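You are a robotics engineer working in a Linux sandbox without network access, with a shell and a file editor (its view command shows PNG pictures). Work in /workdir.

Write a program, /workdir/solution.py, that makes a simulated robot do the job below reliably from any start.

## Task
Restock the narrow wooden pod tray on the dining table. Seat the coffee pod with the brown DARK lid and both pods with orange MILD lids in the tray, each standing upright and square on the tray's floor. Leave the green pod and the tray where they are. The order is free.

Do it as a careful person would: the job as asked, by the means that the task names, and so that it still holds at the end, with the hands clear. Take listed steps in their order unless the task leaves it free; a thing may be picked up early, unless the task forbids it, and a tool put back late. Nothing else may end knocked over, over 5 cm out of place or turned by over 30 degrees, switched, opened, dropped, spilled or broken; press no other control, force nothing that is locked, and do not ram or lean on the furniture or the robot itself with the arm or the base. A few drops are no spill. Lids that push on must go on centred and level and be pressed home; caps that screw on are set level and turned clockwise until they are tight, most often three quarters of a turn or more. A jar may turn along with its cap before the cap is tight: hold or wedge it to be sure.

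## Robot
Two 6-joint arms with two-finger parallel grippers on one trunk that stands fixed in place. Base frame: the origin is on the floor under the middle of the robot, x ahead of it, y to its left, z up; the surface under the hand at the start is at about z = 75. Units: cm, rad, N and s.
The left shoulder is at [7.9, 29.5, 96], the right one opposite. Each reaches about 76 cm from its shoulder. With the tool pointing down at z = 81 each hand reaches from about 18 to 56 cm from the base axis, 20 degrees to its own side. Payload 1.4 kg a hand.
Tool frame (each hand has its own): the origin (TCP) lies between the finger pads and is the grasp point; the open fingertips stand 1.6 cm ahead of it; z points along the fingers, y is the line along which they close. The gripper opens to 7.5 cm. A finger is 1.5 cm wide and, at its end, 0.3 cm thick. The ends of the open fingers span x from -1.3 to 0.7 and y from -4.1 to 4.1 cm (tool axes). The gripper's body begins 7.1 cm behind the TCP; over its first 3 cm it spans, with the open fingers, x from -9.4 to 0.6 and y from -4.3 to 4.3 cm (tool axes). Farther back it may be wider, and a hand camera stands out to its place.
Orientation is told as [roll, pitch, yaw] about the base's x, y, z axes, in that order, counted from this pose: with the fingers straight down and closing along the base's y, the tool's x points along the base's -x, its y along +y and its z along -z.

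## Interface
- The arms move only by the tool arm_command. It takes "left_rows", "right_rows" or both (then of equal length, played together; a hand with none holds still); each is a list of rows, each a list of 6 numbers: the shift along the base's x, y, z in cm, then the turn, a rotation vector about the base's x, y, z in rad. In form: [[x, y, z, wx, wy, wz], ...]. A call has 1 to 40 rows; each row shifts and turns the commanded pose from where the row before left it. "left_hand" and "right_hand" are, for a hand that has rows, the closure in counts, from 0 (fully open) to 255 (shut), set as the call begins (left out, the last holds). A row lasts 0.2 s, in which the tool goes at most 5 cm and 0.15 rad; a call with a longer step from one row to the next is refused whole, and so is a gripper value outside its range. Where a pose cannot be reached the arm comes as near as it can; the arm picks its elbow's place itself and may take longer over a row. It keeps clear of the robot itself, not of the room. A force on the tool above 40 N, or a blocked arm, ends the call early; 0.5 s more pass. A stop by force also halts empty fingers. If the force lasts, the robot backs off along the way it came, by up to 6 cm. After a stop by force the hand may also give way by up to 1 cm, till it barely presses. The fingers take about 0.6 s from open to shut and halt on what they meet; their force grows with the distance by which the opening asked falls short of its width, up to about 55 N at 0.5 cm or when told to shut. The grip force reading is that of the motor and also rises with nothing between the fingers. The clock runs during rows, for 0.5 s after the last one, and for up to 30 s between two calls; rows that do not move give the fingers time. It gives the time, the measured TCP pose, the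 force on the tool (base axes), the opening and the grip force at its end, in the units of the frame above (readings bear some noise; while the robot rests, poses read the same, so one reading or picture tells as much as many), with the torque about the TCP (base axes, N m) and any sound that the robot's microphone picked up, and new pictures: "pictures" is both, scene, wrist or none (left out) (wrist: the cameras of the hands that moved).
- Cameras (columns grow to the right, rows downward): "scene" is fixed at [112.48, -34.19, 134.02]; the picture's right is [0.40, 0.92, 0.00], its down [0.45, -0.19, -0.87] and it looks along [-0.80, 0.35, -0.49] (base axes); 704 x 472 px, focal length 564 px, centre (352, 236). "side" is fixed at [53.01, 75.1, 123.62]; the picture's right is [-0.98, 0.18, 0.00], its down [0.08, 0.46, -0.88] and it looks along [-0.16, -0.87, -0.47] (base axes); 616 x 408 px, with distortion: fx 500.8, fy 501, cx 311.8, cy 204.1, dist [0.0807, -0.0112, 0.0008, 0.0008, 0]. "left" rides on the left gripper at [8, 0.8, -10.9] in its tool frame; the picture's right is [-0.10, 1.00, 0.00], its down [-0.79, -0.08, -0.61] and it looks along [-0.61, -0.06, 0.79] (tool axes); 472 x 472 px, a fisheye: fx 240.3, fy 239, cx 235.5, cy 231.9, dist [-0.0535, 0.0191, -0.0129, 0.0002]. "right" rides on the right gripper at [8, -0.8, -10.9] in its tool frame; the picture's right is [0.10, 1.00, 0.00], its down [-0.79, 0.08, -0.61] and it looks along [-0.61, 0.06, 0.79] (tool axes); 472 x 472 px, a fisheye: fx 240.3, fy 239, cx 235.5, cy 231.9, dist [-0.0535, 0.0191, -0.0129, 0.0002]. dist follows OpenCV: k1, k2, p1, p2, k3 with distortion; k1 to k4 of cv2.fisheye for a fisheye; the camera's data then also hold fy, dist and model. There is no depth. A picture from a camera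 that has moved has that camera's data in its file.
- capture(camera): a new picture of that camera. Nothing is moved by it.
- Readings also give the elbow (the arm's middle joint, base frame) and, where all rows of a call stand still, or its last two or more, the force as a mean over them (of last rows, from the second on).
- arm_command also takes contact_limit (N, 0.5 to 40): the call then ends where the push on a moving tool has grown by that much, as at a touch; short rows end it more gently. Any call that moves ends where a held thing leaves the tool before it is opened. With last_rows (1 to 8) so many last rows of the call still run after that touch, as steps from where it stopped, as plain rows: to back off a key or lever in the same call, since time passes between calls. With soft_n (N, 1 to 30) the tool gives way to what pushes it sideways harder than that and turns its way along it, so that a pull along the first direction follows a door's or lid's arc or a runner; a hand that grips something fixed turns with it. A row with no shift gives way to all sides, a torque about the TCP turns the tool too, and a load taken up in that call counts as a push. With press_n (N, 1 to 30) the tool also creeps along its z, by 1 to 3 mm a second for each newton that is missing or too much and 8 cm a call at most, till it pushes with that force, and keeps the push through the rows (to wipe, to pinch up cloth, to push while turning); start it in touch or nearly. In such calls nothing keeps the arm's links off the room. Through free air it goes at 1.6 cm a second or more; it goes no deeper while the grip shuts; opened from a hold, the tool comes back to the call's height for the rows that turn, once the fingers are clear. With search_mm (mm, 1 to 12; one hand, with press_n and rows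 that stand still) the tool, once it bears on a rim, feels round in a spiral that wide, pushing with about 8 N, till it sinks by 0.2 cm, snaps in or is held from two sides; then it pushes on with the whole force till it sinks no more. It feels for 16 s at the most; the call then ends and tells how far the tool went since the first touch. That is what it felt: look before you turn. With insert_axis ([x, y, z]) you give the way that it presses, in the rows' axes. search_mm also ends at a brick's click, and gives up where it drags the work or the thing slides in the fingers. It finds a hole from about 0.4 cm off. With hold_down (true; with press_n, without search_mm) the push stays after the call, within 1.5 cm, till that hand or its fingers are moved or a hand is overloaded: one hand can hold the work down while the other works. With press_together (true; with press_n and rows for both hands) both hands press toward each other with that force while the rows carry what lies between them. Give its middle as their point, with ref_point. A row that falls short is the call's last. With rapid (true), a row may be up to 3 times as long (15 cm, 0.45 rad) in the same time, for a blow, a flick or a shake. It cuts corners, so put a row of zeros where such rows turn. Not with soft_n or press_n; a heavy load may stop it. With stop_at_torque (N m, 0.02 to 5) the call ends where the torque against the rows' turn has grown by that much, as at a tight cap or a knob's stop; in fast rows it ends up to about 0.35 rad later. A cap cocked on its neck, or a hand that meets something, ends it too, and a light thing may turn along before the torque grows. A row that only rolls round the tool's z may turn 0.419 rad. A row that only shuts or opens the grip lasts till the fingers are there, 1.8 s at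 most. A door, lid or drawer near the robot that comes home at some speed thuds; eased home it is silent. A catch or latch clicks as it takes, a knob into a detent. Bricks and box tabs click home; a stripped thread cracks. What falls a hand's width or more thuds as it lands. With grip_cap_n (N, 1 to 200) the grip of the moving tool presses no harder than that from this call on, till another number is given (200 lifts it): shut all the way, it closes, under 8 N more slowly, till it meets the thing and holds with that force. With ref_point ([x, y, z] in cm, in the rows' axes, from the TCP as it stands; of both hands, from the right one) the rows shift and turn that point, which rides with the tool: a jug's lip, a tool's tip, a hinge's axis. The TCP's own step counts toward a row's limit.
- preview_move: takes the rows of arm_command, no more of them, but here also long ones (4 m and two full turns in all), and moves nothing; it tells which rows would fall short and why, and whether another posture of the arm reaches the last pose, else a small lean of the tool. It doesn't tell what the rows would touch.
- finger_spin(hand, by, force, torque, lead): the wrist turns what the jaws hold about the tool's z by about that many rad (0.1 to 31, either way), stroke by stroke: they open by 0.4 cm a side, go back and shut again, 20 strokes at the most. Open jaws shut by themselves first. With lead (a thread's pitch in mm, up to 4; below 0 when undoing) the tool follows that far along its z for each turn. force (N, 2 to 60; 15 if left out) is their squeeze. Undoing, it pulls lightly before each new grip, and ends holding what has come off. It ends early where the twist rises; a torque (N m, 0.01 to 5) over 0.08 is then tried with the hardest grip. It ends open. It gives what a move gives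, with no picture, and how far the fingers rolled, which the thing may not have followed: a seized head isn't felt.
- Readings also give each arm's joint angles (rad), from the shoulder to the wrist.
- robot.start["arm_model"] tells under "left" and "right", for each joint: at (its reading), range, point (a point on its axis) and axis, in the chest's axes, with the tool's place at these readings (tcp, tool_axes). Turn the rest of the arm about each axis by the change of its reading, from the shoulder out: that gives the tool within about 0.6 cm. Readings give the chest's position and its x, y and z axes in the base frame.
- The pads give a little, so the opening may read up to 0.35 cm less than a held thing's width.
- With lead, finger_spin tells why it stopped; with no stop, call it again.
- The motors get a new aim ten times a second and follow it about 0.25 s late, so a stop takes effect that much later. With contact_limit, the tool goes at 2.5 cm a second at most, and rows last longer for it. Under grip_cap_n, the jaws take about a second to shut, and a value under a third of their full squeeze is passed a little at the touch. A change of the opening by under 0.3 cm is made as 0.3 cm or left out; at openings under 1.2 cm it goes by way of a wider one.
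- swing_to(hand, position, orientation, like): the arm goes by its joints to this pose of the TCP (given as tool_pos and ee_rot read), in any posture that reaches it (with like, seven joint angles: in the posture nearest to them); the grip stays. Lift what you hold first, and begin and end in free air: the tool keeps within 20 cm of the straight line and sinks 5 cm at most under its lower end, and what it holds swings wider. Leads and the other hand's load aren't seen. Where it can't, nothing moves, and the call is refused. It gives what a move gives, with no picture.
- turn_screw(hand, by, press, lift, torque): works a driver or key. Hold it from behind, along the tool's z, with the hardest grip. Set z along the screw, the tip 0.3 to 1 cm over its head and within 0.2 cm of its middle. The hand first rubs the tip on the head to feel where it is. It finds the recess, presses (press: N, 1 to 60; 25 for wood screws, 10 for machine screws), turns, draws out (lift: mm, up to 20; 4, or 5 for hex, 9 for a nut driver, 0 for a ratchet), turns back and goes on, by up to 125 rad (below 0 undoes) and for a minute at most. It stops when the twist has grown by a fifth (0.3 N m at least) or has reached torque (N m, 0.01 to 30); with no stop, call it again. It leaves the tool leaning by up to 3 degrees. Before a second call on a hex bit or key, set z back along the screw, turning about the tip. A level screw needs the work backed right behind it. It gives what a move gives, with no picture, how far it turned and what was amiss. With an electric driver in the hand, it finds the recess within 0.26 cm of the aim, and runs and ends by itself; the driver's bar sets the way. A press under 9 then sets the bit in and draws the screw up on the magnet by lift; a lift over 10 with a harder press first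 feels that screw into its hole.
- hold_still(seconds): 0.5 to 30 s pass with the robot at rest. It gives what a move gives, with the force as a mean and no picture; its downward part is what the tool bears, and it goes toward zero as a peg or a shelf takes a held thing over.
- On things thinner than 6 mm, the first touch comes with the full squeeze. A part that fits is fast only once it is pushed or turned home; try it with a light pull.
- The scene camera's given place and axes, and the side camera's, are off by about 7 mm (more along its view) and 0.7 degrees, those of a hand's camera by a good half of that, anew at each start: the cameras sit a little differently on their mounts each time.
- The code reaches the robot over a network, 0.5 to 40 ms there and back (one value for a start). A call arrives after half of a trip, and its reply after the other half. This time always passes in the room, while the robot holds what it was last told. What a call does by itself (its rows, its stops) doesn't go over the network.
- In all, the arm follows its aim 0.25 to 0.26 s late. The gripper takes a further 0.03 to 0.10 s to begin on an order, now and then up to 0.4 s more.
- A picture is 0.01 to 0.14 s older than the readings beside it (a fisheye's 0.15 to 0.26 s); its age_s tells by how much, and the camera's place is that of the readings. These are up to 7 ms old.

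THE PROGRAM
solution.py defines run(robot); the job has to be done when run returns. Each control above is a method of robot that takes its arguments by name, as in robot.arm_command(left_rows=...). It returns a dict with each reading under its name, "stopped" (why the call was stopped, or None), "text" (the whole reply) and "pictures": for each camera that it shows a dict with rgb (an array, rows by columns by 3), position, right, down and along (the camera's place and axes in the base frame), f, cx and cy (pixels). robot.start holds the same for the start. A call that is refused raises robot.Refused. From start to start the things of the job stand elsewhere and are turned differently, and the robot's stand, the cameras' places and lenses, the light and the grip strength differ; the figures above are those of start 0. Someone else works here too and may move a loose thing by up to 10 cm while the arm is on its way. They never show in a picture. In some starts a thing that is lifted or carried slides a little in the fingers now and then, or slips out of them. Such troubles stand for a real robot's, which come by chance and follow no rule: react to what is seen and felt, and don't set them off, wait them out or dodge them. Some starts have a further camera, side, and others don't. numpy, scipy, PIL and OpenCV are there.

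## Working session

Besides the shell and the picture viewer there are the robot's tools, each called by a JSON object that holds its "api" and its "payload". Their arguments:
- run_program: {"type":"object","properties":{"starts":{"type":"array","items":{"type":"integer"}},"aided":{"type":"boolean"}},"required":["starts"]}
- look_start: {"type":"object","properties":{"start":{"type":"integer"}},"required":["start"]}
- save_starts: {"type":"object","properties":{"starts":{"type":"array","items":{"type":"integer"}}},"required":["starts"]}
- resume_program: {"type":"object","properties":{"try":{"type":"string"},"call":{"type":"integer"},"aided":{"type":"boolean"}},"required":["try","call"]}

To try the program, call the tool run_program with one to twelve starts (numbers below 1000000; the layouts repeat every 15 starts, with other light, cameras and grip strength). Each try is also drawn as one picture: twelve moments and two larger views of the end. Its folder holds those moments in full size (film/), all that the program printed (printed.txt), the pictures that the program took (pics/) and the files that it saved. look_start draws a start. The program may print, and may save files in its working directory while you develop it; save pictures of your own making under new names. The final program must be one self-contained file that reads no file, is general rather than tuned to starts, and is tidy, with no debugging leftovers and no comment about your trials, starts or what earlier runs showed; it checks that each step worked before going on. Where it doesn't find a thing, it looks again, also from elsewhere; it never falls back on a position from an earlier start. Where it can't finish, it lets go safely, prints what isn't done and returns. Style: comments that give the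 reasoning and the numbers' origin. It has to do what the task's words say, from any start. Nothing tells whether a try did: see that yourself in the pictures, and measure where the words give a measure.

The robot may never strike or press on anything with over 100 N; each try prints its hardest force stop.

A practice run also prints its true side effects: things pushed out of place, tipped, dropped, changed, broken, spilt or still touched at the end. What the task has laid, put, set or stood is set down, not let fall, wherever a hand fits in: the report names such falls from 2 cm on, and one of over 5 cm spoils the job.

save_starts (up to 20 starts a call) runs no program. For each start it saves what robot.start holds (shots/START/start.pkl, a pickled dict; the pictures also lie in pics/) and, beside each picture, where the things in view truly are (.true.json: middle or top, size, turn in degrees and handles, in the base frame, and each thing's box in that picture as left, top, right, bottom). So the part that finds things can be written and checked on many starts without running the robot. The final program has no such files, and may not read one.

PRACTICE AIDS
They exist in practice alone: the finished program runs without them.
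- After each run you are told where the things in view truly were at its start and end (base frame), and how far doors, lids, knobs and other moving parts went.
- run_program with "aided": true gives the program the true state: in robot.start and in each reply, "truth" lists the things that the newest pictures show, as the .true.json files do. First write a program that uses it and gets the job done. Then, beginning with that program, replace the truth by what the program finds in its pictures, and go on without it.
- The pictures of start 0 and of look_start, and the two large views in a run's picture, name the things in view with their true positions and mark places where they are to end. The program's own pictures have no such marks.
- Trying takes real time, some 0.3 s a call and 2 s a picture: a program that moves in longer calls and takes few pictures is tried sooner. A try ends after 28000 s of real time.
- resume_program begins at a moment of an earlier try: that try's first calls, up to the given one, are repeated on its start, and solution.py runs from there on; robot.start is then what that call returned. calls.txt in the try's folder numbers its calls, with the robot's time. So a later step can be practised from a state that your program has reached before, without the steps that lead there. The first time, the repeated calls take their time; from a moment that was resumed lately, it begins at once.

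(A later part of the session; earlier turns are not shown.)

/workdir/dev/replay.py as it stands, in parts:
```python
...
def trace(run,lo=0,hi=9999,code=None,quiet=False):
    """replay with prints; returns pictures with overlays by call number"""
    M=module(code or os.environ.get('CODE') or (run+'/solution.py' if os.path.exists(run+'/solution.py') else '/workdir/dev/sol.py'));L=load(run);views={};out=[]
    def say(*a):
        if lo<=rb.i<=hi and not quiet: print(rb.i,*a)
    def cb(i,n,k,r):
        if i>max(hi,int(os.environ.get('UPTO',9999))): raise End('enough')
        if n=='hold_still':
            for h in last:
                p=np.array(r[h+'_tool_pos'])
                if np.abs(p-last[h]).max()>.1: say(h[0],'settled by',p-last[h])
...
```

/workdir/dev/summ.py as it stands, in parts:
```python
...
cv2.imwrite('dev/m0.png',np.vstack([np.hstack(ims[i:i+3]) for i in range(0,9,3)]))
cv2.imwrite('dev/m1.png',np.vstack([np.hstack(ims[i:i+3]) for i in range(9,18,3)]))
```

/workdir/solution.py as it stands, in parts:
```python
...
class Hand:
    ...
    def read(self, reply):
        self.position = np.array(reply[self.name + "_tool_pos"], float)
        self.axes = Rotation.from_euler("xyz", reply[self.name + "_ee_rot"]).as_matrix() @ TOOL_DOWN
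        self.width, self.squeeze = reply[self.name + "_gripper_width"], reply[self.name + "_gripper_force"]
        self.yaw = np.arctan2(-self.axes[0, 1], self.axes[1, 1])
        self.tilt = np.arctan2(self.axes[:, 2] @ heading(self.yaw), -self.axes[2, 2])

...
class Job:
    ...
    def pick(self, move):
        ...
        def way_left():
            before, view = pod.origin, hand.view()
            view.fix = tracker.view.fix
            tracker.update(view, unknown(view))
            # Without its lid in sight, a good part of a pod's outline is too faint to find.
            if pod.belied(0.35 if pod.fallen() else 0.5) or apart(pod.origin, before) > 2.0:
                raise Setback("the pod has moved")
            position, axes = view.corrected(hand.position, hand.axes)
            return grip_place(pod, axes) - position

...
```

```bash
cd /workdir; cmp solution.py dev/sol_023.py && echo "solution.py = sol_023"; grep -n -i "trial\|start [0-9]\|earlier run\|debug\|TODO\|open(\|pickle\|imwrite\|truth" solution.py; grep -n "print(" solution.py; python3 - <<'EOF'
import glob,cv2,numpy as np,ast,re
ims=[]
for d in sorted(glob.glob('runs/024_start*')):
    f=sorted(glob.glob(d+'/pics/*_scene.png'))[-1]
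    im=cv2.imread(f); h,w=im.shape[:2]
    im=cv2.resize(im[int(h*.3):,int(w*.12):int(w*.92)],(465,298),interpolation=cv2.INTER_CUBIC)
    cv2.putText(im,d.split('start')[1],(5,25),0,0.9,(255,0,255),2); ims.append(im)
cv2.imwrite('dev/m1.png',np.vstack([np.hstack(ims[i:i+3]) for i in range(0,len(ims),3)]))
src=open('solution.py').read();t=ast.parse(src)
names={n.name for n in ast.walk(t) if isinstance(n,(ast.FunctionDef,ast.ClassDef))}|{x.id for n in t.body if isinstance(n,ast.Assign) for y in n.targets for x in ast.walk(y) if isinstance(x,ast.Name)}
print('unused:',[n for n in names if len(re.findall(r'\b'+n+r'\b',src))<2])
print('moved-pod tries:',sum('has moved' in open(f).read() for f in glob.glob('runs/02[34]_start*/printed.txt')))
print({l.strip() for f in glob.glob('runs/02[34]_start*/printed.txt') for l in open(f)})
EOF
```

```text
solution.py = sol_023
1640:                print("Setback:", setback)
1649:            print("Done: all three pods stand in the tray.")
1651:        print("Not done: the tray was not found." if self.scene.tray is None else
1655:            print(f"A pod that is not seated {'lies' if pod.fallen() else 'stands'} at x = {x:.0f}, y = {y:.0f}.")
unused: []
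moved-pod tries: 8
{'Done: all three pods stand in the tray.', 'Setback: the pod has moved'}
```

View /workdir/dev/m1.png

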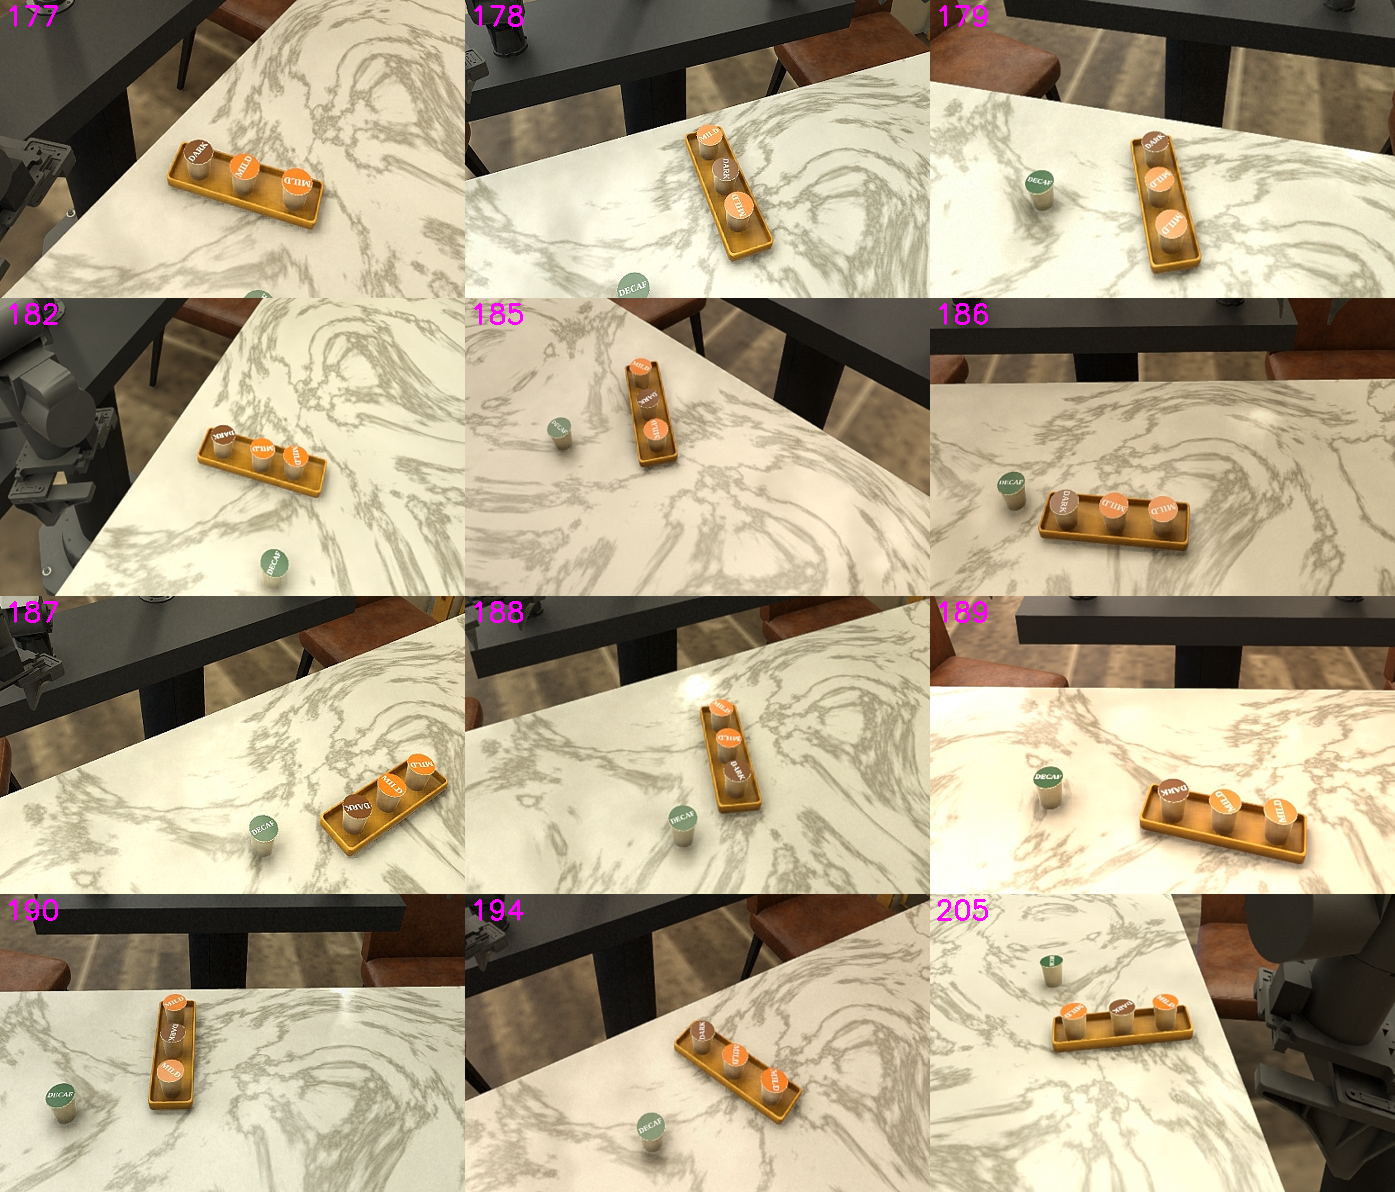

